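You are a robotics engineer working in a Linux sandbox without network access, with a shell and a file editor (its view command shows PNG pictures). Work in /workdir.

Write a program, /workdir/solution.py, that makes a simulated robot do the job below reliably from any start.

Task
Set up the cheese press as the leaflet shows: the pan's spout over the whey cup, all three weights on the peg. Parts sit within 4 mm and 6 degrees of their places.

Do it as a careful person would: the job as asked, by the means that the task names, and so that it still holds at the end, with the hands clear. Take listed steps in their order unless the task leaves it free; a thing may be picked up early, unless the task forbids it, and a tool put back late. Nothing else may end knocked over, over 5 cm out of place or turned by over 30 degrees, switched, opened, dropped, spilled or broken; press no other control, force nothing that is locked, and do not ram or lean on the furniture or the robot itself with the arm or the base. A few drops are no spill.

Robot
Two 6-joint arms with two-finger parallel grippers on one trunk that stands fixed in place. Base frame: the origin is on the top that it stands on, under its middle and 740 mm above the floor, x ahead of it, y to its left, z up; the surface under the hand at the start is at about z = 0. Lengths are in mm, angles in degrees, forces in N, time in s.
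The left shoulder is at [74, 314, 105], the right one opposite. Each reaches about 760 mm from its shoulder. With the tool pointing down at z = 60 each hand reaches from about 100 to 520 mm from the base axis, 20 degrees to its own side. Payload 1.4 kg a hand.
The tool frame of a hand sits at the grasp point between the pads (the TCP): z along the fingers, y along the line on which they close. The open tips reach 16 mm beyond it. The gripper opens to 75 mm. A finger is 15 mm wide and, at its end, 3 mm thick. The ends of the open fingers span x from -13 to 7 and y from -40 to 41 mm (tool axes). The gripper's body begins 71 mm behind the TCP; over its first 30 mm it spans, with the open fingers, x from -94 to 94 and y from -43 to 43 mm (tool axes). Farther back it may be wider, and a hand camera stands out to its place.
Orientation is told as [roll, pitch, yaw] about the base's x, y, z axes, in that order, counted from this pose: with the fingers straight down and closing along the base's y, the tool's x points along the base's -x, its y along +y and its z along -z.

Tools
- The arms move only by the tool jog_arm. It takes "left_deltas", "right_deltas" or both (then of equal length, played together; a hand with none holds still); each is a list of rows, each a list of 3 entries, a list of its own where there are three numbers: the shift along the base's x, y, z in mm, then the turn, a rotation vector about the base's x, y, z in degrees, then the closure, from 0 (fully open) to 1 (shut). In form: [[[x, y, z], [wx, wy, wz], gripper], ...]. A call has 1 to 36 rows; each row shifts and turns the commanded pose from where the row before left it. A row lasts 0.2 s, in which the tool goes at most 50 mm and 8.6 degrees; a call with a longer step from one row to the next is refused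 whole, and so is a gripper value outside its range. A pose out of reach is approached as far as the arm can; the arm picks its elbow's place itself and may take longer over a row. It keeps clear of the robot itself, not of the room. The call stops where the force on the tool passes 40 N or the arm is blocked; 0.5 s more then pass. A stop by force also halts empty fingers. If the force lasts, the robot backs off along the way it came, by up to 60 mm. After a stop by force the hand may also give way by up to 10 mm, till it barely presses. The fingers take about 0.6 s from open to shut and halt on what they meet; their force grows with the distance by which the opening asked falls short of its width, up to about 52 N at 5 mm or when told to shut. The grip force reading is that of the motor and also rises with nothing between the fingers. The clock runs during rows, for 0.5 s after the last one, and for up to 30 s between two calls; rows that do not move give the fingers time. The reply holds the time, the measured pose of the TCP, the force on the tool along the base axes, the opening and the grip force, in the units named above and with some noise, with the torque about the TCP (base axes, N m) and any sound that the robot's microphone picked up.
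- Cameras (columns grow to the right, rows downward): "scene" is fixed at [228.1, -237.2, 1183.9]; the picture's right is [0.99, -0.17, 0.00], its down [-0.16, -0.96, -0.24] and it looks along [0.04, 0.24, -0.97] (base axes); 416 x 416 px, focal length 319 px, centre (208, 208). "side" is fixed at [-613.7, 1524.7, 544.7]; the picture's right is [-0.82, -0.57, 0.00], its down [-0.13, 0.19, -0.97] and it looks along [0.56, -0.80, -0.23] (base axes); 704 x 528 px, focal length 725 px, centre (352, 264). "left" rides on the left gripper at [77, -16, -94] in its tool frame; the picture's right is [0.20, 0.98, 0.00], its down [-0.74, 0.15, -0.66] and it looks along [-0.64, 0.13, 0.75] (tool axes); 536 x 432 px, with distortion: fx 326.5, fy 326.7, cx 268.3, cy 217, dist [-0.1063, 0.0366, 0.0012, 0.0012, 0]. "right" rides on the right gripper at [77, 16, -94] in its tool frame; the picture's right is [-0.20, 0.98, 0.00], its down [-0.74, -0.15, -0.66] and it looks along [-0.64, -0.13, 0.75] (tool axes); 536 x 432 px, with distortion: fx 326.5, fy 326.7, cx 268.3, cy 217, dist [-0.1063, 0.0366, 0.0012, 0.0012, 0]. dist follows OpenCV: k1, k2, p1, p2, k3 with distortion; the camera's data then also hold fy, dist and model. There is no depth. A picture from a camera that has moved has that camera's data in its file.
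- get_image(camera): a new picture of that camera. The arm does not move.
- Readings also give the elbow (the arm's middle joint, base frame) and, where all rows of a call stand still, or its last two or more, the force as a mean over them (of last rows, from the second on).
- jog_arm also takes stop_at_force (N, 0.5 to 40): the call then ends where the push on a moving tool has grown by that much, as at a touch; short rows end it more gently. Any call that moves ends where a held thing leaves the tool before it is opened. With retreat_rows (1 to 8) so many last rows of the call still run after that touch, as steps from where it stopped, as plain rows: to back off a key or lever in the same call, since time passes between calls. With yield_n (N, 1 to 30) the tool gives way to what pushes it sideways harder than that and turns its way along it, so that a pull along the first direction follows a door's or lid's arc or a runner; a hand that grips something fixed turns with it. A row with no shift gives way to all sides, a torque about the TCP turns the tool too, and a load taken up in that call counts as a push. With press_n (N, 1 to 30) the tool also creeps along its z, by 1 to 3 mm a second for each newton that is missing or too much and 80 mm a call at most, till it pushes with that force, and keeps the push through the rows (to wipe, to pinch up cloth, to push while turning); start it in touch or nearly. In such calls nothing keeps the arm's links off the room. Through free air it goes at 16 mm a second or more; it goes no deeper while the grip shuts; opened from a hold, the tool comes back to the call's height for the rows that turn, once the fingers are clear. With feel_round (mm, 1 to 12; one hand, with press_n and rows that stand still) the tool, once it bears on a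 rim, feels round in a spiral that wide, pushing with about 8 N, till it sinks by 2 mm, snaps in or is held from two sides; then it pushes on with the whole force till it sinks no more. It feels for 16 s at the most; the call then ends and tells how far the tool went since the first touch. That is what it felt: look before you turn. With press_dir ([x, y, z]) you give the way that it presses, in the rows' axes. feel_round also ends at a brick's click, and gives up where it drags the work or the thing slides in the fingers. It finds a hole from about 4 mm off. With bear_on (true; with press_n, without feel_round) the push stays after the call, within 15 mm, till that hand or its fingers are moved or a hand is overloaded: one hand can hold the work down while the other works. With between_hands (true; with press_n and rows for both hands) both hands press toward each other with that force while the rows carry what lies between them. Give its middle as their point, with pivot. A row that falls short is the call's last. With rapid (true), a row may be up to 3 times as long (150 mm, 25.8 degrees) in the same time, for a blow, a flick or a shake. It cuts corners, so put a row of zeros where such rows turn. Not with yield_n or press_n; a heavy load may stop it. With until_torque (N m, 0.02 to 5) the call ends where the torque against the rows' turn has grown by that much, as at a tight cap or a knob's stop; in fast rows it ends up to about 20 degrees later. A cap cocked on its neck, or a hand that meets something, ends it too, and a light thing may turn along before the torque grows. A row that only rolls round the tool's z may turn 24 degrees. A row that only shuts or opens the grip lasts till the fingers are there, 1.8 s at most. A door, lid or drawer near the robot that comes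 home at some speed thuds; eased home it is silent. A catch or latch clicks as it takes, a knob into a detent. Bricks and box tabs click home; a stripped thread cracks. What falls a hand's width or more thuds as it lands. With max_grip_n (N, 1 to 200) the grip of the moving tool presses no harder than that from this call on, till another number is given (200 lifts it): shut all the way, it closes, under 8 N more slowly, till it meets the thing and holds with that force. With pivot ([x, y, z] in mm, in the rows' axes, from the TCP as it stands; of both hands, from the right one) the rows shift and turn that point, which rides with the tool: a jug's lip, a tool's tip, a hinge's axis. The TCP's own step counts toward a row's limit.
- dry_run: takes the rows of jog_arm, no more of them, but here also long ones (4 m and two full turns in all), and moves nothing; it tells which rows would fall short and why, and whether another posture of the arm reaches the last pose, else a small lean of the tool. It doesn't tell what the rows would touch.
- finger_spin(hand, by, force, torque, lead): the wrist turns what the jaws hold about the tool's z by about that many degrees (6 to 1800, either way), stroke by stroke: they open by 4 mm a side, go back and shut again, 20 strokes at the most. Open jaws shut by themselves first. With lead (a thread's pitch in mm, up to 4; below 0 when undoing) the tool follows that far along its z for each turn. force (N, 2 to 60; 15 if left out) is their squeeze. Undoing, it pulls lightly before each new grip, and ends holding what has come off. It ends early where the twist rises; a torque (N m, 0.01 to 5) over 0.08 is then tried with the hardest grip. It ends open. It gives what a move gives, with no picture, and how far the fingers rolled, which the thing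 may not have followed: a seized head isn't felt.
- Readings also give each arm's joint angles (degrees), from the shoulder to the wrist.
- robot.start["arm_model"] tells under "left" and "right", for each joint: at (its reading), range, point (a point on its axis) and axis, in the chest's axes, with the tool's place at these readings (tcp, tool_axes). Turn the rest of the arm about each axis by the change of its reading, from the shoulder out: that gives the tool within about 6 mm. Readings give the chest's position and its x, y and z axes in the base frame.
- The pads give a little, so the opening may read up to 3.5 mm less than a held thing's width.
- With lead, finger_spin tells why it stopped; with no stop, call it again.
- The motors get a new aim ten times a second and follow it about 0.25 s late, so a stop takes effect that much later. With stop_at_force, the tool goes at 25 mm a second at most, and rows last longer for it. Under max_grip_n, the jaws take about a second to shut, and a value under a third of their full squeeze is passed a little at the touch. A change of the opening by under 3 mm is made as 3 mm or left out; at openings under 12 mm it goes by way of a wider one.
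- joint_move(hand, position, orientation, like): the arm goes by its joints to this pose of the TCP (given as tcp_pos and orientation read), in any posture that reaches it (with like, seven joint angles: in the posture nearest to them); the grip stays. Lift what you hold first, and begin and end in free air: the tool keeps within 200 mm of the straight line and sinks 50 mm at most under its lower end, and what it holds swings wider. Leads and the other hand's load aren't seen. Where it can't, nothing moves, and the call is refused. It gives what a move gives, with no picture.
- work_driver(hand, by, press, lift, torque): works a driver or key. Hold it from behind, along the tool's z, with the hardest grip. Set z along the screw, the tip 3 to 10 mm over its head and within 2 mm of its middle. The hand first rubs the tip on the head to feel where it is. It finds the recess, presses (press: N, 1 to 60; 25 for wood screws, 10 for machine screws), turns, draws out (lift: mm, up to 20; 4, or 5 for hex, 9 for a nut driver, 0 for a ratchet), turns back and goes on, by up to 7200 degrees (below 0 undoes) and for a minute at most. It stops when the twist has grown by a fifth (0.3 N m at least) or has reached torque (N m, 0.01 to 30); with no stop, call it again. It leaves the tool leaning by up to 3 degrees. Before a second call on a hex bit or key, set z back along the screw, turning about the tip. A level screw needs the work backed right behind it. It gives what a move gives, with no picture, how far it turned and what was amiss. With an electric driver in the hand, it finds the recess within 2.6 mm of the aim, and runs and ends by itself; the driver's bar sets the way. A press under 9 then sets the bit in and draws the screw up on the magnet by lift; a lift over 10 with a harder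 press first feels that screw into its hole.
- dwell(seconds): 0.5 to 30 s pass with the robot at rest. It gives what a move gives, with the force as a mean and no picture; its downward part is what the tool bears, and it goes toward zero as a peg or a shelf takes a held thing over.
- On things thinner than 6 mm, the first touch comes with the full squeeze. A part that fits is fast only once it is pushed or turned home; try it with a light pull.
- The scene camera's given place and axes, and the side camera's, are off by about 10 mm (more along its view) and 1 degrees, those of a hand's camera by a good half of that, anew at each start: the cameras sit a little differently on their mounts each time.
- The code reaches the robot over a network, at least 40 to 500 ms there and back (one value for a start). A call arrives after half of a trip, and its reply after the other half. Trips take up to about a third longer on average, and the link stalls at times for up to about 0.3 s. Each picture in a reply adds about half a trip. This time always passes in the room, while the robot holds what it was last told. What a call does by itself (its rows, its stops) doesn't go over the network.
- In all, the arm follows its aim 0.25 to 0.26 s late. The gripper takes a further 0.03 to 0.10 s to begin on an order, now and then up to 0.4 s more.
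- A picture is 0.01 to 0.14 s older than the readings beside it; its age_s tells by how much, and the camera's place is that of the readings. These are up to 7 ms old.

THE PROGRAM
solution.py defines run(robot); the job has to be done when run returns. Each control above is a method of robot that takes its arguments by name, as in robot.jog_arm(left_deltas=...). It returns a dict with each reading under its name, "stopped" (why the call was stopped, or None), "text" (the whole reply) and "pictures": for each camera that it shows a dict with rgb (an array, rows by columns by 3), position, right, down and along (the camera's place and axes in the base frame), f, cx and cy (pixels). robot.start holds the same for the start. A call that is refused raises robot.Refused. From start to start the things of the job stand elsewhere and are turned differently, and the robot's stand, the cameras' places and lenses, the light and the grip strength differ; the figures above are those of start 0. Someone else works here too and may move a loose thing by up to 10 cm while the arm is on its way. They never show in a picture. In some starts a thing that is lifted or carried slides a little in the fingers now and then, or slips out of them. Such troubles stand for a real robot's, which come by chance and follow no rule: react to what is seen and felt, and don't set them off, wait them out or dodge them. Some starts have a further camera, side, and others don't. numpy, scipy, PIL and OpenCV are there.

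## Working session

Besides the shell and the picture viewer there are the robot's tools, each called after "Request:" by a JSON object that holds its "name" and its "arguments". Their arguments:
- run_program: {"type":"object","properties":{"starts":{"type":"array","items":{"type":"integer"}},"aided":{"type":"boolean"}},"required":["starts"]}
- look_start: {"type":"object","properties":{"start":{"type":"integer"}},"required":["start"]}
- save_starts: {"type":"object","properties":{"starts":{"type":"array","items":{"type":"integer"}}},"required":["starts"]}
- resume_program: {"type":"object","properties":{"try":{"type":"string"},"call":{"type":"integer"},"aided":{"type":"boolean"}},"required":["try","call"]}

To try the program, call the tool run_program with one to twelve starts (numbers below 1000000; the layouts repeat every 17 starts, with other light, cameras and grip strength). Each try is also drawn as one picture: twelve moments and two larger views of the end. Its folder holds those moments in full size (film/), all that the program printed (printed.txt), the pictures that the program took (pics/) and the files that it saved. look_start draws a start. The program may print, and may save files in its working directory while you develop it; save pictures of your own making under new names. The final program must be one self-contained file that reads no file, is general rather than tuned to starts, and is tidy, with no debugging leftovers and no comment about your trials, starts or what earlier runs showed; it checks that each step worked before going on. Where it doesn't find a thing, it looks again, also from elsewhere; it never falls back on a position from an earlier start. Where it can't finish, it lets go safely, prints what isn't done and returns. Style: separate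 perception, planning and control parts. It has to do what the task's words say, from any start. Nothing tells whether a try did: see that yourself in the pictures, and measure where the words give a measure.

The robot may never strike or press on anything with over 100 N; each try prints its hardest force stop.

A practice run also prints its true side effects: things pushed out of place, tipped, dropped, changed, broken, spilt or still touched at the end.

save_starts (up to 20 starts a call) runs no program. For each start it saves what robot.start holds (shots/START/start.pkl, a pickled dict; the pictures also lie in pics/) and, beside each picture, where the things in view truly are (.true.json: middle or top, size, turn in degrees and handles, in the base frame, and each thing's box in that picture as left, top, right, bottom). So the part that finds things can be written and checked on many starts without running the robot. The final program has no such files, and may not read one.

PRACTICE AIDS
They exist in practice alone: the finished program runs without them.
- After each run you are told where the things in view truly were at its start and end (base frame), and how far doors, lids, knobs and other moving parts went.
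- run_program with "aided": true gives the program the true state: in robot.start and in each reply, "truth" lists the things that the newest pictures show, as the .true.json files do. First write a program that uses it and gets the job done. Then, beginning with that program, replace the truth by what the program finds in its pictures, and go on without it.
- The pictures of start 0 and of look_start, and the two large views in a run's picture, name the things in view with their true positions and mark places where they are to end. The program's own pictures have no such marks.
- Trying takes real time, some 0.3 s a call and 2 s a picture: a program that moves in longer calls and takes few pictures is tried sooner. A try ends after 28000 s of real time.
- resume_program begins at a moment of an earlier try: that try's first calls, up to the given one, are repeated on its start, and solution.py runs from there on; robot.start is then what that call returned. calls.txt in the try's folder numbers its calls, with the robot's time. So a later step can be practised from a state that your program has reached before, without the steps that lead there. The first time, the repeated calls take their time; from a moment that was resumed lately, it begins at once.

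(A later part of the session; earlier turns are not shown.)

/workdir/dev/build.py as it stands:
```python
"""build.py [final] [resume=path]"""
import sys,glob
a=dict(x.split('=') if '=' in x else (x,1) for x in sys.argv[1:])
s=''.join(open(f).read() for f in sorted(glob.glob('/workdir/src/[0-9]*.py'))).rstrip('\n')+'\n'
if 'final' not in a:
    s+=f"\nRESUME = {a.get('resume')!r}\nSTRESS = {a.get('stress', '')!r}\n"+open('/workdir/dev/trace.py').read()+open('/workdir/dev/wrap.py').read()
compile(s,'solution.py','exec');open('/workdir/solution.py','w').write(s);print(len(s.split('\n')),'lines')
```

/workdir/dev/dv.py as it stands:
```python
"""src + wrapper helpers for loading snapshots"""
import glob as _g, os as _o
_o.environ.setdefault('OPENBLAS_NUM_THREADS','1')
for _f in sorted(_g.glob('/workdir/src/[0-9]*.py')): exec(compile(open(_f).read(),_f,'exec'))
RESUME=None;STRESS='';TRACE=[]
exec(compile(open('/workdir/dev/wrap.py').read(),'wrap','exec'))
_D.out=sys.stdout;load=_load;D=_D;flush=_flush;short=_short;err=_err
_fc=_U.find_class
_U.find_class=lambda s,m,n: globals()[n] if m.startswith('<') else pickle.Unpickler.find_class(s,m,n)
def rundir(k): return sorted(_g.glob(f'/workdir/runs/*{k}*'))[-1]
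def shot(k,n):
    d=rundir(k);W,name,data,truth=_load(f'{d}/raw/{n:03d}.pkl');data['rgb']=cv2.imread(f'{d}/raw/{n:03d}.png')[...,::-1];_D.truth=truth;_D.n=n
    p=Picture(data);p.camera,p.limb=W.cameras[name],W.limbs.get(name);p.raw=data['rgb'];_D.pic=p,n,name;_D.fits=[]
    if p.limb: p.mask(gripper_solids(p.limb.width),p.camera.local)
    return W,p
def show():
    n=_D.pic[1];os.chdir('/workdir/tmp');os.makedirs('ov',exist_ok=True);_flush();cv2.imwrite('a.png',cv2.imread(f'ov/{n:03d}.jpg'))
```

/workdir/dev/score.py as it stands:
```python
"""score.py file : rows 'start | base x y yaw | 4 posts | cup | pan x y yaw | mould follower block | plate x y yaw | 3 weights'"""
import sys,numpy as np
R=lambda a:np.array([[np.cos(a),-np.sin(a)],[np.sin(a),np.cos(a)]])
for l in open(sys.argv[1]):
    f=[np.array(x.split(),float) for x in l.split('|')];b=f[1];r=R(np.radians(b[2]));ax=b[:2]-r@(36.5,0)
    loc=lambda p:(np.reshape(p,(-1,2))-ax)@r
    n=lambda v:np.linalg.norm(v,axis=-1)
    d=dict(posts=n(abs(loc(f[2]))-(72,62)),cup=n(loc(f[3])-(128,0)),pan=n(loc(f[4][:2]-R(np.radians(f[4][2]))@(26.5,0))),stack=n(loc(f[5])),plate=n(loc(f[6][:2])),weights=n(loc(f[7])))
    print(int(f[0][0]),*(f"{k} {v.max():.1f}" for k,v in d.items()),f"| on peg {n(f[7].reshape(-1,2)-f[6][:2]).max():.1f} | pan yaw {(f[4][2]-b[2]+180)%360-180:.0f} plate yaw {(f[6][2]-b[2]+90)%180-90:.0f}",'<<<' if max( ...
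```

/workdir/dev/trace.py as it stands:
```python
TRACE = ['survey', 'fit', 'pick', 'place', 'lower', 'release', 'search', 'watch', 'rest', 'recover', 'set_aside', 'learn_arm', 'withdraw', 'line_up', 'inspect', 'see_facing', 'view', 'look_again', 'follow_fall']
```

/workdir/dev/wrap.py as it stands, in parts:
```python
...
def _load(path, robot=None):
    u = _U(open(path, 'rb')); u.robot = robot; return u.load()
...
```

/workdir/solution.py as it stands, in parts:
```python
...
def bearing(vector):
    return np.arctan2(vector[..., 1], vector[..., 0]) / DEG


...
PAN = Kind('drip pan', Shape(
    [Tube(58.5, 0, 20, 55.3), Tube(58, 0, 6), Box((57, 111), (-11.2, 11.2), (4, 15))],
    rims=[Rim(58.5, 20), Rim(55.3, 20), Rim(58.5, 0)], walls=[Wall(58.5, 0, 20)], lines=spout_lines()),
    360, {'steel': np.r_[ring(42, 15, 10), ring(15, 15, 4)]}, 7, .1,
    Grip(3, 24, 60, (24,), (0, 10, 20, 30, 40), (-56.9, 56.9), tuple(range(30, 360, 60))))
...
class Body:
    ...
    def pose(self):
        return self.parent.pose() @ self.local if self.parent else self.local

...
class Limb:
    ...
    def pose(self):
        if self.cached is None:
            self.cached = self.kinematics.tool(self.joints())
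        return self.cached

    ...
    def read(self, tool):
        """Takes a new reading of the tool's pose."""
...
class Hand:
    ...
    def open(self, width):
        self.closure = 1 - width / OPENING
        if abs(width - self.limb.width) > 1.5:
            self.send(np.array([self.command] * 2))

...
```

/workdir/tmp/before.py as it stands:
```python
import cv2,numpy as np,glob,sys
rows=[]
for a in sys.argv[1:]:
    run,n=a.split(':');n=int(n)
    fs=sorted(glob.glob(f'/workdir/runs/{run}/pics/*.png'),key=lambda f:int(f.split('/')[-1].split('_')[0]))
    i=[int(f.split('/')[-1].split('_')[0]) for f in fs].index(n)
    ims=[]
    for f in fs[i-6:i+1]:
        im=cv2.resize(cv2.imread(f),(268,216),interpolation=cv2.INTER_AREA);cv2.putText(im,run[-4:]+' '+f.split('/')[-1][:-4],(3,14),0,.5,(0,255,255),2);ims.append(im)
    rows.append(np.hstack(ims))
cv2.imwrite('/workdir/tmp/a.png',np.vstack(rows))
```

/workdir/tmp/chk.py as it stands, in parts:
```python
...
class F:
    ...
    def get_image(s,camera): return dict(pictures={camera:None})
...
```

```bash
cd /workdir && cat > tmp/b034.txt <<'EOF'
1112|223 100 -174|181 158 324 174 195 35 338 51|133 91|233 101 -174|260 106 259 105 259 104|259 105 -174|258 106 259 106 260 105
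1113|374 163 109|304 177 422 217 350 41 468 80|344 249|376 154 109|385 130 386 129 385 129|387 129 109|386 129 386 129 386 130
1114|334 157 -88|268 262 273 119 391 268 398 124|337 66|333 166 -88|334 194 333 194 333 195|333 194 -88|333 195 333 195 333 195
1115|398 53 -93|341 164 334 21 465 158 458 15|393 -37|398 64 -93|399 89 400 89 400 88|398 90 -93|398 89 398 89 398 89
1116|348 93 164|332 162 297 43 469 122 435 3|261 118|358 89 164|383 82 385 83 385 83|382 82 164|383 81 381 82 383 81
1117|349 71 -111|330 194 278 60 446 150 394 16|316 -14|352 78 -111|362 104 362 105 361 104|362 105 -111|361 105 361 104 362 105
1118|317 67 -101|276 186 250 44 398 162 371 21|300 -22|319 77 -101|326 103 324 103 324 103|323 102 -101|323 104 323 104 323 104
1119|342 150 -170|296 205 318 83 437 231 460 109|253 134|352 151 -166|379 157 379 159 378 158|378 156 -170|377 157 377 157 377 157
1120|326 71 -103|289 190 258 50 411 162 379 22|305 -18|327 79 -103|334 106 333 106 333 105|334 106 -103|333 107 334 107 335 107
1121|246 102 -122|253 227 175 106 357 160 280 39|197 26|250 111 -123|265 134 265 132 265 132|265 133 58|265 133 264 134 266 134
1122|297 138 -8|198 214 182 91 340 195 325 72|388 126|288 139 -8|261 144 263 144 263 144|261 142 172|262 142 261 142 263 142
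1123|395 76 -97|347 191 328 48 469 176 452 33|382 -14|396 86 -98|399 112 399 112 398 111|399 112 -97|400 111 399 110 399 112
EOF
python3 dev/score.py tmp/b034.txt; for d in runs/034_*; do echo $d $(ls $d/pics/*_scene.png | xargs -n1 basename | tr '\n' ' '); done; cat runs/034_*/printed.txt runs/032_*/printed.txt | sort | uniq -c; cmp solution.py runs/034_start1123/solution.py && cmp solution.py runs/032_start1100/solution.py && echo identical
```

```text
1112 posts 1.5 cup 1.1 pan 0.1 stack 2.3 plate 1.2 weights 2.5 | on peg 1.4 | pan yaw 0 plate yaw 0 
1113 posts 1.0 cup 0.6 pan 1.3 stack 1.8 plate 1.2 weights 1.5 | on peg 1.4 | pan yaw 0 plate yaw 0 
1114 posts 1.3 cup 0.5 pan 1.2 stack 1.5 plate 0.6 weights 1.5 | on peg 1.0 | pan yaw 0 plate yaw 0 
1115 posts 1.0 cup 1.4 pan 1.1 stack 1.5 plate 2.0 weights 2.0 | on peg 1.0 | pan yaw 0 plate yaw 0 
1116 posts 1.1 cup 1.0 pan 1.3 stack 1.9 plate 1.4 weights 2.3 | on peg 1.4 | pan yaw 0 plate yaw 0 
1117 posts 0.5 cup 0.5 pan 2.4 stack 1.5 plate 0.1 weights 1.5 | on peg 1.4 | pan yaw 0 plate yaw 0 
1118 posts 1.1 cup 0.9 pan 0.2 stack 2.0 plate 1.3 weights 1.5 | on peg 2.0 | pan yaw 0 plate yaw 0 
1119 posts 1.5 cup 1.1 pan 1.1 stack 2.9 plate 0.3 weights 1.2 | on peg 1.4 | pan yaw 4 plate yaw 0 
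1120 posts 1.2 cup 0.4 pan 2.1 stack 2.0 plate 0.6 weights 1.3 | on peg 1.4 | pan yaw 0 plate yaw 0 
1121 posts 2.1 cup 1.7 pan 0.9 stack 1.1 plate 0.3 weights 1.7 | on peg 1.4 | pan yaw -1 plate yaw 0 
1122 posts 1.5 cup 0.8 pan 1.0 stack 2.3 plate 1.1 weights 2.4 | on peg 2.0 | pan yaw 0 plate yaw 0 
1123 posts 1.2 cup 2.0 pan 0.2 stack 1.9 plate 0.5 weights 2.3 | on peg 2.0 | pan yaw -1 plate yaw 0 
runs/034_start1112 000_scene.png 007_scene.png
runs/034_start1113 000_scene.png 007_scene.png
runs/034_start1114 000_scene.png 007_scene.png 269_scene.png
runs/034_start1115 000_scene.png 007_scene.png 267_scene.png
runs/034_start1116 000_scene.png 007_scene.png
runs/034_start1117 000_scene.png 007_scene.png
runs/034_start1118 000_scene.png 007_scene.png
runs/034_start1119 000_scene.png 007_scene.png 617_scene.png 642_scene.png
runs/034_start1120 000_scene.png 007_scene.png
runs/034_start1121 000_scene.png 007_scene.png 112_scene.png 257_scene.png
runs/034_start1122 000_scene.png 007_scene.png
runs/034_start1123 000_scene.png 007_scene.png
      1 Not in place: whey cup, drip pan, cheese mould, follower, pusher block, guide post, guide post, guide post, guide post, pressing plate, weight, weight, weight
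      1 Stopped: the whey cup is not in its place: the whey cup was not in sight.
     23 The cheese press is set up.
identical
```

View /workdir/runs/034_start1119/film.png

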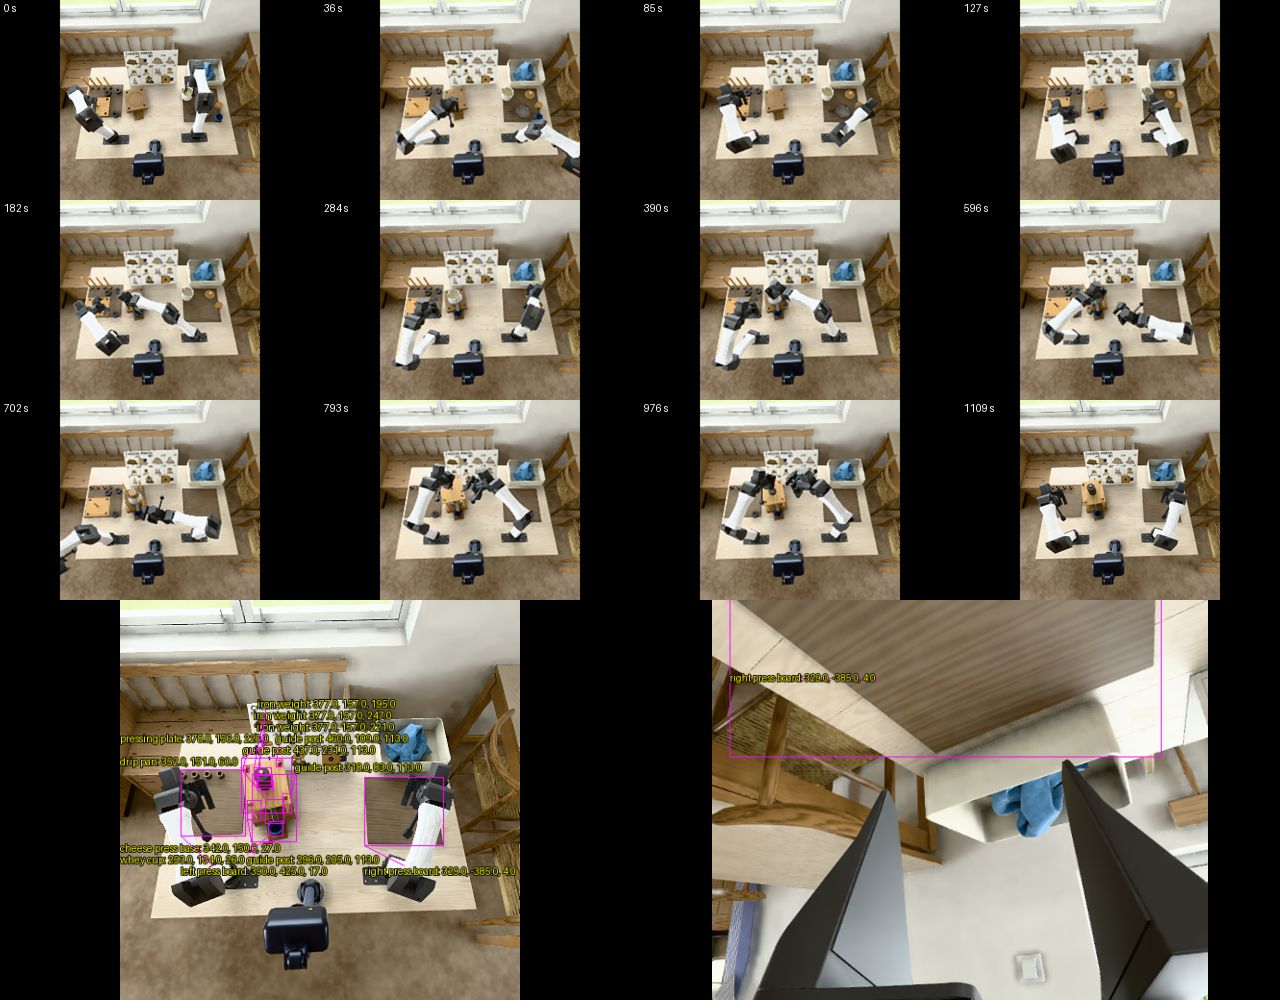

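```bash
cd /workdir && python3 tmp/before.py 034_start1114:269 034_start1115:267 034_start1119:617 034_start1119:642 034_start1121:112 034_start1121:257; python3 dev/score.py tmp/b028.txt | grep -E "^1034"; for d in runs/0[123]*_start*; do n=${d##*start}; if [ $((n%17)) = 14 ] && [ -f $d/out.txt ]; then echo $d $(grep '^final' $d/out.txt | grep -o 'pan[^ ]*'); fi; done; grep -h '^final' runs/0{21,22,24,25,27,31}*/out.txt | grep -o 'pan[^ ]*' | grep -o 'y.*' | sort | uniq -c
```

```text
1034 posts 1.3 cup 0.9 pan 1.9 stack 2.0 plate 1.9 weights 2.1 | on peg 1.4 | pan yaw 0 plate yaw 1 
runs/018_start116 pan1.2z50y1
runs/021_start218 pan2.4z50y0
runs/022_start235 pan2.0z50y1
runs/027_start1017 pan1.1z50y0
      9 y-1
      1 y-154
     27 y0
      5 y1
      1 y2grep: runs/025*/out.txt: No such file or directory
```

View /workdir/tmp/a.png

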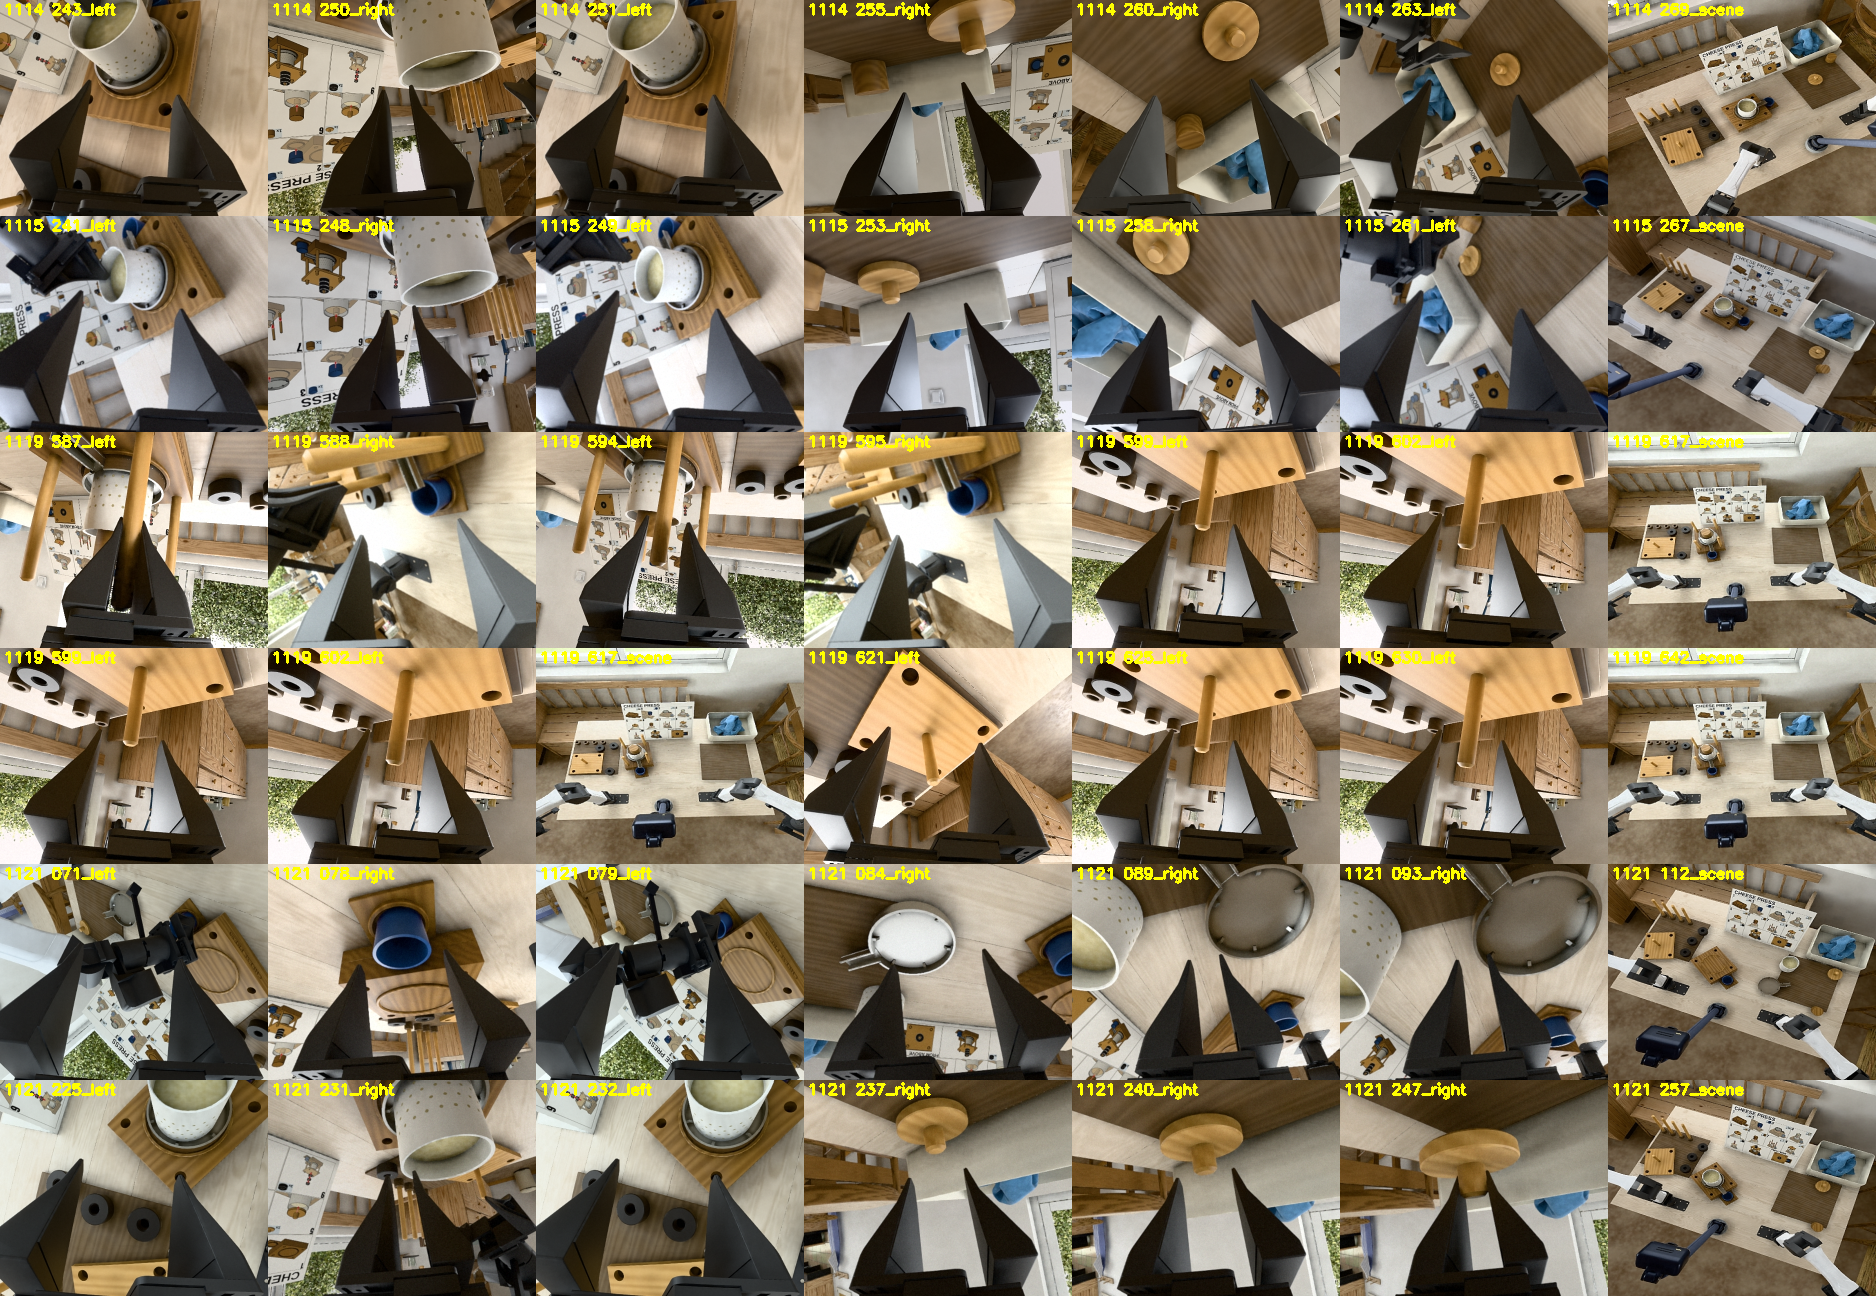

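```bash
cd /workdir && python3 dev/build.py && tail -3 solution.py
```

```text
2518 lines
    except Exception: pass
    pickle.dump(_D.sends, open('sends.pkl', 'wb'))
    _flush(); _log(f'end #{_D.n} t{_D.t:.0f} real{time.time() - t0:.0f} cpu{time.process_time():.0f}')
```

Request:
{"name": "run_program", "arguments": {"starts": [1119,1102], "aided": true}}

```text
start 1119: the program ran to its end; ended at 956 s after 783 calls; force stops 0; side effects: none; picture: runs/035_start1119/film.png
truly, at the start (base frame, mm): cheese press base middle [342.0, 150.0, 27.0], turned -170.0 degrees; guide post middle [505.0, 550.0, 101.0], turned -90.0 degrees; guide post middle [505.0, 495.0, 101.0], turned -90.0 degrees; guide post middle [505.0, 440.0, 101.0], turned -90.0 degrees; guide post middle [505.0, 385.0, 101.0], turned -90.0 degrees; whey cup middle [207.0, -502.0, 28.0], turned 177.0 degrees; drip pan middle [268.0, -363.0, 18.0], turned 89.0 degrees; filled cheese mould middle [408.0, -274.0, 48.0], turned 6.0 degrees; round follower middle [417.0, -470.0, 27.0], turned 109.0 degrees; pusher block middle [305.0, -521.0, 31.0], turned -121.0 degrees; pressing plate middle [330.0, 470.0, 61.0], turned -90.0 degrees; iron weight middle [452.0, 399.0, 21.0], turned -2.0 degrees; iron weight middle [258.0, 320.0, 21.0], turned -39.0 degrees; iron weight middle [470.0, 313.0, 21.0], turned -90.0 degrees; right press board middle [329.0, -385.0, 4.0], turned -92.0 degrees; left press board middle [390.0, 425.0, 17.0], turned -90.0 degrees
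truly, at the end (base frame, mm): cheese press base middle [342.0, 150.0, 27.0], turned -170.0 degrees; guide post middle [296.0, 205.0, 113.0], turned -143.0 degrees; guide post middle [319.0, 83.0, 113.0], turned -159.0 degrees; guide post middle [438.0, 231.0, 113.0], turned -119.0 degrees; guide post middle [460.0, 109.0, 113.0], turned -124.0 degrees; whey cup middle [253.0, 135.0, 26.0], turned -97.0 degrees; drip pan middle [351.0, 153.0, 60.0], turned -169.0 degrees; filled cheese mould middle [378.0, 156.0, 96.0], turned 59.0 degrees; round follower middle [379.0, 157.0, 129.0], turned 165.0 degrees; pusher block middle [378.0, 157.0, 145.0], turned -26.0 degrees; pressing plate middle [377.0, 158.0, 220.0], turned -169.0 degrees; iron weight middle [377.0, 158.0, 221.0], turned -32.0 degrees; iron weight middle [377.0, 159.0, 247.0], turned -98.0 degrees; iron weight middle [376.0, 157.0, 195.0], turned -54.0 degrees; right press board middle [329.0, -385.0, 4.0], turned -92.0 degrees; left press board middle [390.0, 425.0, 17.0], turned -90.0 degrees
The cheese press is set up.

start 1102: the program ran to its end; ended at 890 s after 808 calls; force stops 0; side effects: none; picture: runs/035_start1102/film.png
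truly, at the start (base frame, mm): cheese press base middle [342.0, 150.0, 27.0], turned -170.0 degrees; guide post middle [505.0, 550.0, 101.0], turned -90.0 degrees; guide post middle [505.0, 495.0, 101.0], turned -90.0 degrees; guide post middle [505.0, 440.0, 101.0], turned -90.0 degrees; guide post middle [505.0, 385.0, 101.0], turned -90.0 degrees; whey cup middle [207.0, -502.0, 28.0], turned 177.0 degrees; drip pan middle [268.0, -363.0, 18.0], turned 89.0 degrees; filled cheese mould middle [408.0, -274.0, 48.0], turned 6.0 degrees; round follower middle [417.0, -470.0, 27.0], turned 109.0 degrees; pusher block middle [305.0, -521.0, 31.0], turned -121.0 degrees; pressing plate middle [330.0, 470.0, 61.0], turned -90.0 degrees; iron weight middle [452.0, 399.0, 21.0], turned -2.0 degrees; iron weight middle [258.0, 320.0, 21.0], turned -39.0 degrees; iron weight middle [470.0, 313.0, 21.0], turned -90.0 degrees; right press board middle [329.0, -385.0, 4.0], turned -92.0 degrees; left press board middle [390.0, 425.0, 17.0], turned -90.0 degrees
truly, at the end (base frame, mm): cheese press base middle [342.0, 150.0, 27.0], turned -170.0 degrees; guide post middle [296.0, 205.0, 113.0], turned -140.0 degrees; guide post middle [319.0, 84.0, 113.0], turned -161.0 degrees; guide post middle [438.0, 231.0, 113.0], turned -119.0 degrees; guide post middle [460.0, 109.0, 113.0], turned -124.0 degrees; whey cup middle [253.0, 134.0, 26.0], turned -107.0 degrees; drip pan middle [351.0, 153.0, 60.0], turned -170.0 degrees; filled cheese mould middle [377.0, 158.0, 96.0], turned 70.0 degrees; round follower middle [378.0, 159.0, 129.0], turned -179.0 degrees; pusher block middle [379.0, 158.0, 145.0], turned -26.0 degrees; pressing plate middle [379.0, 157.0, 220.0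], turned -170.0 degrees; iron weight middle [379.0, 158.0, 221.0], turned -36.0 degrees; iron weight middle [378.0, 157.0, 247.0], turned -24.0 degrees; iron weight middle [379.0, 158.0, 195.0], turned -50.0 degrees; right press board middle [329.0, -385.0, 4.0], turned -92.0 degrees; left press board middle [390.0, 425.0, 17.0], turned -90.0 degrees
The cheese press is set up.
```

```bash
cd /workdir && cp tmp/final_032.py solution.py && cat > tmp/yaw.py <<'EOF'
exec(open('/workdir/dev/dv.py').read())
for d in sorted(_g.glob(f'/workdir/runs/{sys.argv[1]}_start*')):
    last=None;print(d)
    for f in sorted(_g.glob(d+'/raw/*.pkl'),key=lambda f:int(f.split('/')[-1][:-4])):
        W,_,_,T=_load(f);t=[x for x in T or [] if x['name']=='drip pan']
        if not t: continue
        P=[p for p in W.things if p.kind is PAN][0]
        cur=(t[0]['centre'],t[0]['yaw'])
        if cur!=last: print('  ',f.split('/')[-1],cur,'believed',round(bearing(P.pose()[:3,0]),1),'held' if P.held else '');last=cur
EOF
python3 tmp/yaw.py 035; grep -n "^fit\|^final\|TROUBLE" runs/035_start1119/out.txt | cut -c1-170
```

```text
/workdir/runs/035_start1102
   005.pkl ([268.0, -363.0, 18.0], 89.0) believed 0.0 
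   094.pkl ([267.0, -368.0, 54.0], 95.0) believed 89.6 held
   101.pkl ([347.0, 153.0, 83.0], -170.0) believed -168.6 held
   105.pkl ([348.0, 155.0, 77.0], -170.0) believed -169.0 held
   115.pkl ([349.0, 155.0, 64.0], -170.0) believed -169.1 held
   122.pkl ([351.0, 153.0, 60.0], -170.0) believed -169.0 
/workdir/runs/035_start1119
   005.pkl ([268.0, -363.0, 18.0], 89.0) believed 0.0 
   087.pkl ([267.0, -367.0, 53.0], 90.0) believed 89.9 held
   094.pkl ([356.0, 153.0, 82.0], -169.0) believed -169.1 held
   100.pkl ([353.0, 154.0, 73.0], -169.0) believed -169.0 held
   101.pkl ([352.0, 154.0, 73.0], -169.0) believed -168.4 held
   118.pkl ([351.0, 154.0, 61.0], -169.0) believed -168.9 held
   125.pkl ([351.0, 153.0, 60.0], -169.0) believed -168.6 
   298.pkl ([352.0, 153.0, 60.0], -169.0) believed -167.9 
   299.pkl ([351.0, 153.0, 60.0], -169.0) believed -167.8 
47:fit cup #29 t72
88:fit pan #70 t123
158:fit mou #130 t202
219:fit fol #188 t265
278:fit blo #260 t345
334:fit pos #328 t418
397:fit pos #399 t501
452:fit pos #455 t558
497:fit pos #503 t618
550:fit pla #555 t684
612:fit wei #621 t761
657:fit wei #671 t822
702:fit wei #721 t878
765:final pos0.3z20 pos1.2z20 pos1.1z20 pos1.3z20 cup1.4z6 pan2.0z50y1 mou0.3z56 fol1.2z110 blo0.7z122 pla1.9z168y1 wei1.9z208 wei2.8z234 wei2.1z182
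```

```bash
cd /workdir && cat > tmp/probe.py <<'EOF'
def run(robot):
    for c in ('scene', 'left', 'right'):
        t = robot.get_image(camera=c)
        print(c, [(x['centre'], x['yaw']) for x in t.get('truth', []) if 'pan' in x['name']])
EOF
python3 - <<'EOF'
import cv2,numpy as np,glob
fs=sorted(glob.glob('/workdir/runs/034_start1119/pics/*.png'),key=lambda f:int(f.split('/')[-1].split('_')[0]))
fs=[f for f in fs if 95<int(f.split('/')[-1].split('_')[0])<260][:36]
ims=[]
for f in fs:
    im=cv2.resize(cv2.imread(f),(300,242),interpolation=cv2.INTER_AREA);cv2.putText(im,f.split('/')[-1][:-4],(3,14),0,.5,(0,255,255),2);ims.append(im)
ims+=[ims[0]*0]*6
cv2.imwrite('/workdir/tmp/a.png',np.vstack([np.hstack(ims[i:i+6]) for i in range(0,len(fs),6)]))
g=[l.split()[0] for l in open('/workdir/runs/034_start1119/calls.txt') if 'get_image' in l]
a=[f.split('/')[-1][:-4] for f in sorted(glob.glob('/workdir/runs/034_start1119/pics/*.png'),key=lambda f:int(f.split('/')[-1].split('_')[0])) if '/000_' not in f]
print(len(g),len(a),' '.join(f'{x[:-4]}:{y}' for x,y in list(zip(a,g))[15:60]))
EOF
```

```text
211 211 070_:55 076_r:60 077_:61 084_r:67 085_:68 090_r:72 095_r:76 098_r:79 105_r:85 114_r:92 115_:93 121_r:98 122_:99 126_r:102 127_:103 132_r:108 133_:109 154_r:128 155_:129 161_r:135 162_:136 167_r:140 172_r:144 175_r:147 184_r:155 190_r:160 191_:161 196_r:166 197_:167 209_r:178 210_:179 217_r:185 218_:186 222_r:190 225_r:193 232_r:199 235_r:202 236_:203 242_r:208 243_:209 254_r:220 255_:221 269_r:234 270_:235 276_r:241
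```

View /workdir/tmp/a.png

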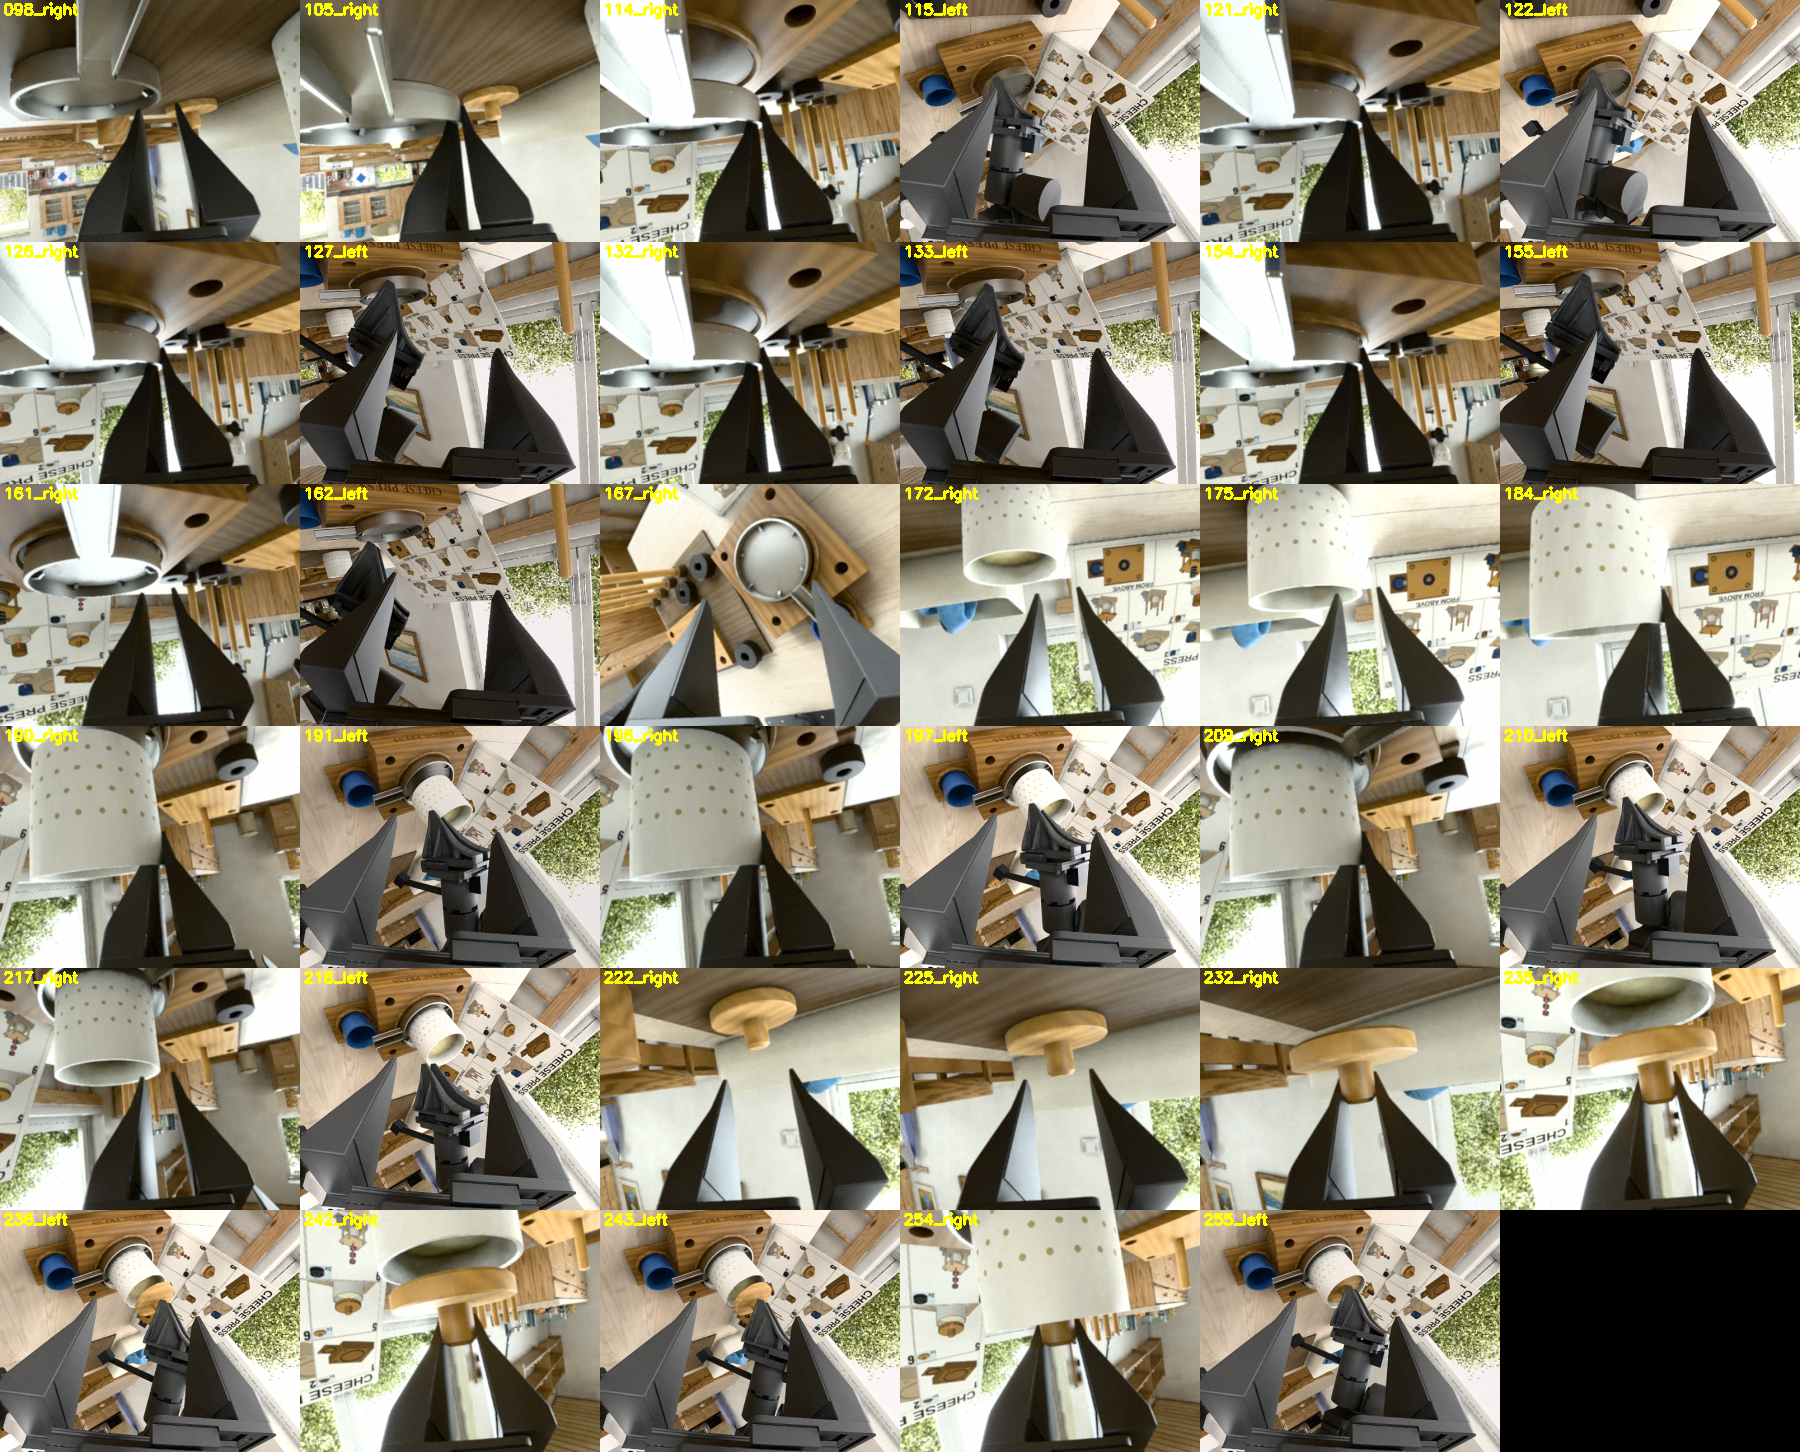

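```bash
cd /workdir && cp tmp/probe.py solution.py
```

```text
(no output)
```

Request:
{"name": "resume_program", "arguments": {"try": "034_start1119", "call": 129, "aided": true}}

```text
start 1119: the program ran to its end; ended at 197 s after 3 calls; force stops 0; side effects: curd pan is still touched; picture: runs/036_start1119/film.png
truly, at the start (base frame, mm): cheese press base middle [342.0, 150.0, 27.0], turned -170.0 degrees; guide post middle [505.0, 550.0, 101.0], turned -90.0 degrees; guide post middle [505.0, 495.0, 101.0], turned -90.0 degrees; guide post middle [505.0, 440.0, 101.0], turned -90.0 degrees; guide post middle [505.0, 385.0, 101.0], turned -90.0 degrees; whey cup middle [207.0, -502.0, 28.0], turned 177.0 degrees; drip pan middle [268.0, -363.0, 18.0], turned 89.0 degrees; filled cheese mould middle [408.0, -274.0, 48.0], turned 6.0 degrees; round follower middle [417.0, -470.0, 27.0], turned 109.0 degrees; pusher block middle [305.0, -521.0, 31.0], turned -121.0 degrees; pressing plate middle [330.0, 470.0, 61.0], turned -90.0 degrees; iron weight middle [452.0, 399.0, 21.0], turned -2.0 degrees; iron weight middle [258.0, 320.0, 21.0], turned -39.0 degrees; iron weight middle [470.0, 313.0, 21.0], turned -90.0 degrees; right press board middle [329.0, -385.0, 4.0], turned -92.0 degrees; left press board middle [390.0, 425.0, 17.0], turned -90.0 degrees
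truly, at the end (base frame, mm): cheese press base middle [342.0, 150.0, 27.0], turned -170.0 degrees; guide post middle [505.0, 550.0, 101.0], turned -90.0 degrees; guide post middle [505.0, 495.0, 101.0], turned -90.0 degrees; guide post middle [505.0, 440.0, 101.0], turned -90.0 degrees; guide post middle [505.0, 385.0, 101.0], turned -90.0 degrees; whey cup middle [253.0, 134.0, 26.0], turned -97.0 degrees; drip pan middle [352.0, 152.0, 61.0], turned -166.0 degrees; filled cheese mould middle [408.0, -274.0, 48.0], turned 6.0 degrees; round follower middle [417.0, -470.0, 27.0], turned 109.0 degrees; pusher block middle [305.0, -521.0, 31.0], turned -121.0 degrees; pressing plate middle [330.0, 470.0, 61.0], turned -90.0 degrees; iron weight middle [452.0, 399.0, 21.0], turned -2.0 degrees; iron weight middle [258.0, 320.0, 21.0], turned -39.0 degrees; iron weight middle [470.0, 313.0, 21.0], turned -90.0 degrees; left press board middle [390.0, 425.0, 17.0], turned -90.0 degrees; cheese press leaflet middle [627.0, 15.0, 133.0], turned -89.0 degrees
scene [([352.0, 152.0, 61.0], -166.0)]
left [([352.0, 152.0, 61.0], -166.0)]
right [([352.0, 152.0, 61.0], -166.0)]
```

Request:
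{"name": "resume_program", "arguments": {"try": "034_start1119", "call": 140, "aided": true}}

```text
start 1119: the program ran to its end; ended at 213 s after 3 calls; force stops 0; side effects: none; picture: runs/037_start1119/film.png
truly, at the start (base frame, mm): cheese press base middle [342.0, 150.0, 27.0], turned -170.0 degrees; guide post middle [505.0, 550.0, 101.0], turned -90.0 degrees; guide post middle [505.0, 495.0, 101.0], turned -90.0 degrees; guide post middle [505.0, 440.0, 101.0], turned -90.0 degrees; guide post middle [505.0, 385.0, 101.0], turned -90.0 degrees; whey cup middle [207.0, -502.0, 28.0], turned 177.0 degrees; drip pan middle [268.0, -363.0, 18.0], turned 89.0 degrees; filled cheese mould middle [408.0, -274.0, 48.0], turned 6.0 degrees; round follower middle [417.0, -470.0, 27.0], turned 109.0 degrees; pusher block middle [305.0, -521.0, 31.0], turned -121.0 degrees; pressing plate middle [330.0, 470.0, 61.0], turned -90.0 degrees; iron weight middle [452.0, 399.0, 21.0], turned -2.0 degrees; iron weight middle [258.0, 320.0, 21.0], turned -39.0 degrees; iron weight middle [470.0, 313.0, 21.0], turned -90.0 degrees; right press board middle [329.0, -385.0, 4.0], turned -92.0 degrees; left press board middle [390.0, 425.0, 17.0], turned -90.0 degrees
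truly, at the end (base frame, mm): cheese press base middle [342.0, 150.0, 27.0], turned -170.0 degrees; guide post middle [505.0, 550.0, 101.0], turned -90.0 degrees; guide post middle [505.0, 495.0, 101.0], turned -90.0 degrees; guide post middle [505.0, 440.0, 101.0], turned -90.0 degrees; guide post middle [505.0, 385.0, 101.0], turned -90.0 degrees; whey cup middle [253.0, 134.0, 26.0], turned -97.0 degrees; drip pan middle [352.0, 151.0, 60.0], turned -166.0 degrees; filled cheese mould middle [408.0, -274.0, 48.0], turned 6.0 degrees; round follower middle [417.0, -470.0, 27.0], turned 109.0 degrees; pusher block middle [305.0, -521.0, 31.0], turned -121.0 degrees; pressing plate middle [330.0, 470.0, 61.0], turned -90.0 degrees; iron weight middle [452.0, 399.0, 21.0], turned -2.0 degrees; iron weight middle [258.0, 320.0, 21.0], turned -39.0 degrees; iron weight middle [470.0, 313.0, 21.0], turned -90.0 degrees; left press board middle [390.0, 425.0, 17.0], turned -90.0 degrees; cheese press leaflet middle [627.0, 15.0, 133.0], turned -89.0 degrees
scene [([352.0, 151.0, 60.0], -166.0)]
left [([352.0, 151.0, 60.0], -166.0)]
right [([352.0, 151.0, 60.0], -166.0)]
```

```bash
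cd /workdir && cp tmp/final_032.py solution.py; sed -n 108,141p runs/034_start1119/calls.txt | tr '\n' ';'; sed -n 88,158p runs/035_start1119/out.txt | cut -c1-190 | tail -42
```

```text
108 177.3 s get_image;109 178.9 s get_image;110 180.3 s dry_run;111 181.8 s jog_arm;112 181.9 s dry_run;113 183.2 s jog_arm;114 183.4 s dry_run;115 184.7 s jog_arm;116 184.9 s dry_run;117 186.2 s jog_arm;118 186.4 s dry_run;119 187.6 s jog_arm;120 187.8 s dry_run;121 189.1 s jog_arm;122 189.2 s dry_run;123 190.9 s jog_arm;124 191.1 s dry_run;125 192.4 s jog_arm;126 192.6 s dry_run;127 193.7 s jog_arm;128 193.9 s get_image;129 195.5 s get_image;130 196.7 s dry_run;131 197.7 s jog_arm;132 199.5 s jog_arm;133 199.7 s dry_run;134 201.8 s jog_arm;135 202.0 s get_image;136 203.8 s get_image;137 206.0 s dry_run;138 210.7 s jog_arm;139 212.2 s jog_arm;140 212.4 s get_image;141 215.4 s jog_arm;  #93 open l (75,) -> w75.0 f0.1
  spout False -168.8>-168.8 [-169.0]
  #94 see r: bas56/216d3[-3,6,0|0/0] pan46/429d2[-1,5,1|1/1] pla77/115d1[-7,6,0|0/0] wei67/77d0[-6,7,-0|0/0] wei58/115d0[-7,8,-0|1/0] pos55/65d1[-5,9,-0|1/0] pos79/66d2[-6,8,-0|0/0]
  spout True -169.1>-169.1 [-169.0]
  #95 see l: bas61/378d0[-3,6,0|0/0] pan62/134d1[-1,5,1|1/1] wei79/60d1[-6,7,-0|0/0] cup61/120d1[-3,4,1|0/0]
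  #97 t170 mv r v12 n2 d10 to[336 205  88] off[ -0.6  -1.  -10.8] 1.3deg F[ 2  5 -1] 
  #99 t172 mv r v12 n2 d11 to[336 205  88] off[ 0.2  1.5 -1.3] 0.3deg F[ 1  0 -2] 
  spout False -168.4>-168.4 [-169.0]
  #100 see r: bas58/232d2[-3,6,0|0/0] pan44/431d2[-1,6,1|1/2] pla76/114d1[-6,6,0|0/0] wei65/61d0[-6,7,-0|0/0] wei58/115d0[-6,8,-0|1/0] pos61/55d0[-4,9,-0|1/0] pos75/66d1[-5,8,-0|0/0]
  spout True -168.6>-168.6 [-169.0]
  #101 see l: bas64/369d0[-3,6,0|0/0] pan70/127d1[-1,5,1|1/2] wei81/59d0[-5,7,-0|0/0] cup60/119d0[-3,4,1|0/0]
  doubt 0.54 z0.46
  #103 t177 mv r v12 n1 d6 to[336 205  81] off[ 0.2 -1.2 -0.7] 0.2deg F[ 0 -2 -3] 
  #105 t178 mv r v12 n1 d1 to[336 205  81] off[-0.9 -1.  -0.4] 0.3deg F[-2 -4 -3] 
  #107 t180 mv r v12 n1 d1 to[336 205  81] off[1.6 1.5 0.9] 0.5deg F[ 0 -2 -2] 
  #109 t181 mv r v12 n1 d2 to[336 205  81] off[-1.8 -2.2 -0.8] 0.8deg F[ 0 -2 -4] 
  #111 t182 mv r v12 n1 d3 to[336 205  81] off[ 2.1 -0.2  4. ] 0.3deg F[ 2  4 -1] 
  #113 t184 mv r v12 n1 d5 to[336 205  81] off[-0.3  1.5  2.9] 0.3deg F[ 0  0 -1] 
lower pan #113 t184
  #115 t186 mv r v4 n2 d6 to[336 205  78] off[ 0.4 -1.1  0.1] 0.2deg F[2 4 0] 
  #117 t188 mv r v4 n2 d4 to[336 205  74] off[-1.1  0.9 -1. ] 0.3deg F[3 4 4] 
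  spout True -168.9>-168.9 [-169.0]
  #118 see r: bas44/264d2[-3,7,0|0/0] pan59/388d1[-2,5,0|1/2] pla77/114d1[-6,6,0|0/0] wei62/50d0[-6,7,-0|0/0] wei55/114d0[-6,8,-0|1/0] pos59/53d0[-4,9,-0|2/0] pos75/66d0[-4,8,-0|0/0]
  spout False -168.7>-168.7 [-169.0]
  #119 see l: bas67/367d0[-3,6,0|0/0] pan79/100d0[-2,5,0|1/2] wei79/57d0[-6,7,-0|0/0] cup59/102d0[-3,5,1|0/0]
  lower misfit [0.8 1.6 0.8]
release pan bas #119 t188
  #121 t191 mv r v12 n1 d0 to[336 206  75] off[-0.8 -0.2  0.5] 0.1deg F[4 6 2] 
  #122 open r (19,) -> w18.9 f0.0
  #124 t195 mv r v12 n5 d45 to[313 187 109] off[ 1.7  1.  -4. ] 0.2deg F[2 5 2] 
  spout True -168.8>-168.8 [-169.0]
  #125 see r: bas49/341d1[-3,6,0|0/0] pan60/489d3[-1,6,-0|0/0] pla77/141d0[-6,6,0|0/0] wei64/82d0[-6,7,-0|0/0] wei60/114d0[-6,8,-0|1/0] pos84/54d0[-4,8,-0|0/0]
  spout True -168.4>-168.4 [-169.0]
  #126 see l: bas68/385d1[-3,6,0|0/0] pan82/163d1[-1,6,-0|0/0] wei78/55d0[-5,7,-0|0/0] cup61/104d0[-3,4,1|0/0]
view right pan #126 t195
watch right #126 t195
  #128 t201 mv r v40 n1 d125 to[293 118 205] off[-0.5 -0.5 -1.9] 0.4deg F[3 3 2] 
  #129 open r (75,) -> w75.0 f0.0
  spout True -168.5>-168.5 [-169.0]
  #130 see r: bas52/507d2[-3,6,0|0/0] pan63/334d0[-1,6,-0|0/0] cup85/81d0[-3,4,0|0/0] wei63/119d0[-6,7,-0|0/0] wei55/121d0[-6,7,-0|1/0]
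  fit misfit [ 1.3 -0.2  0.4]
fit mou #130 t202
```

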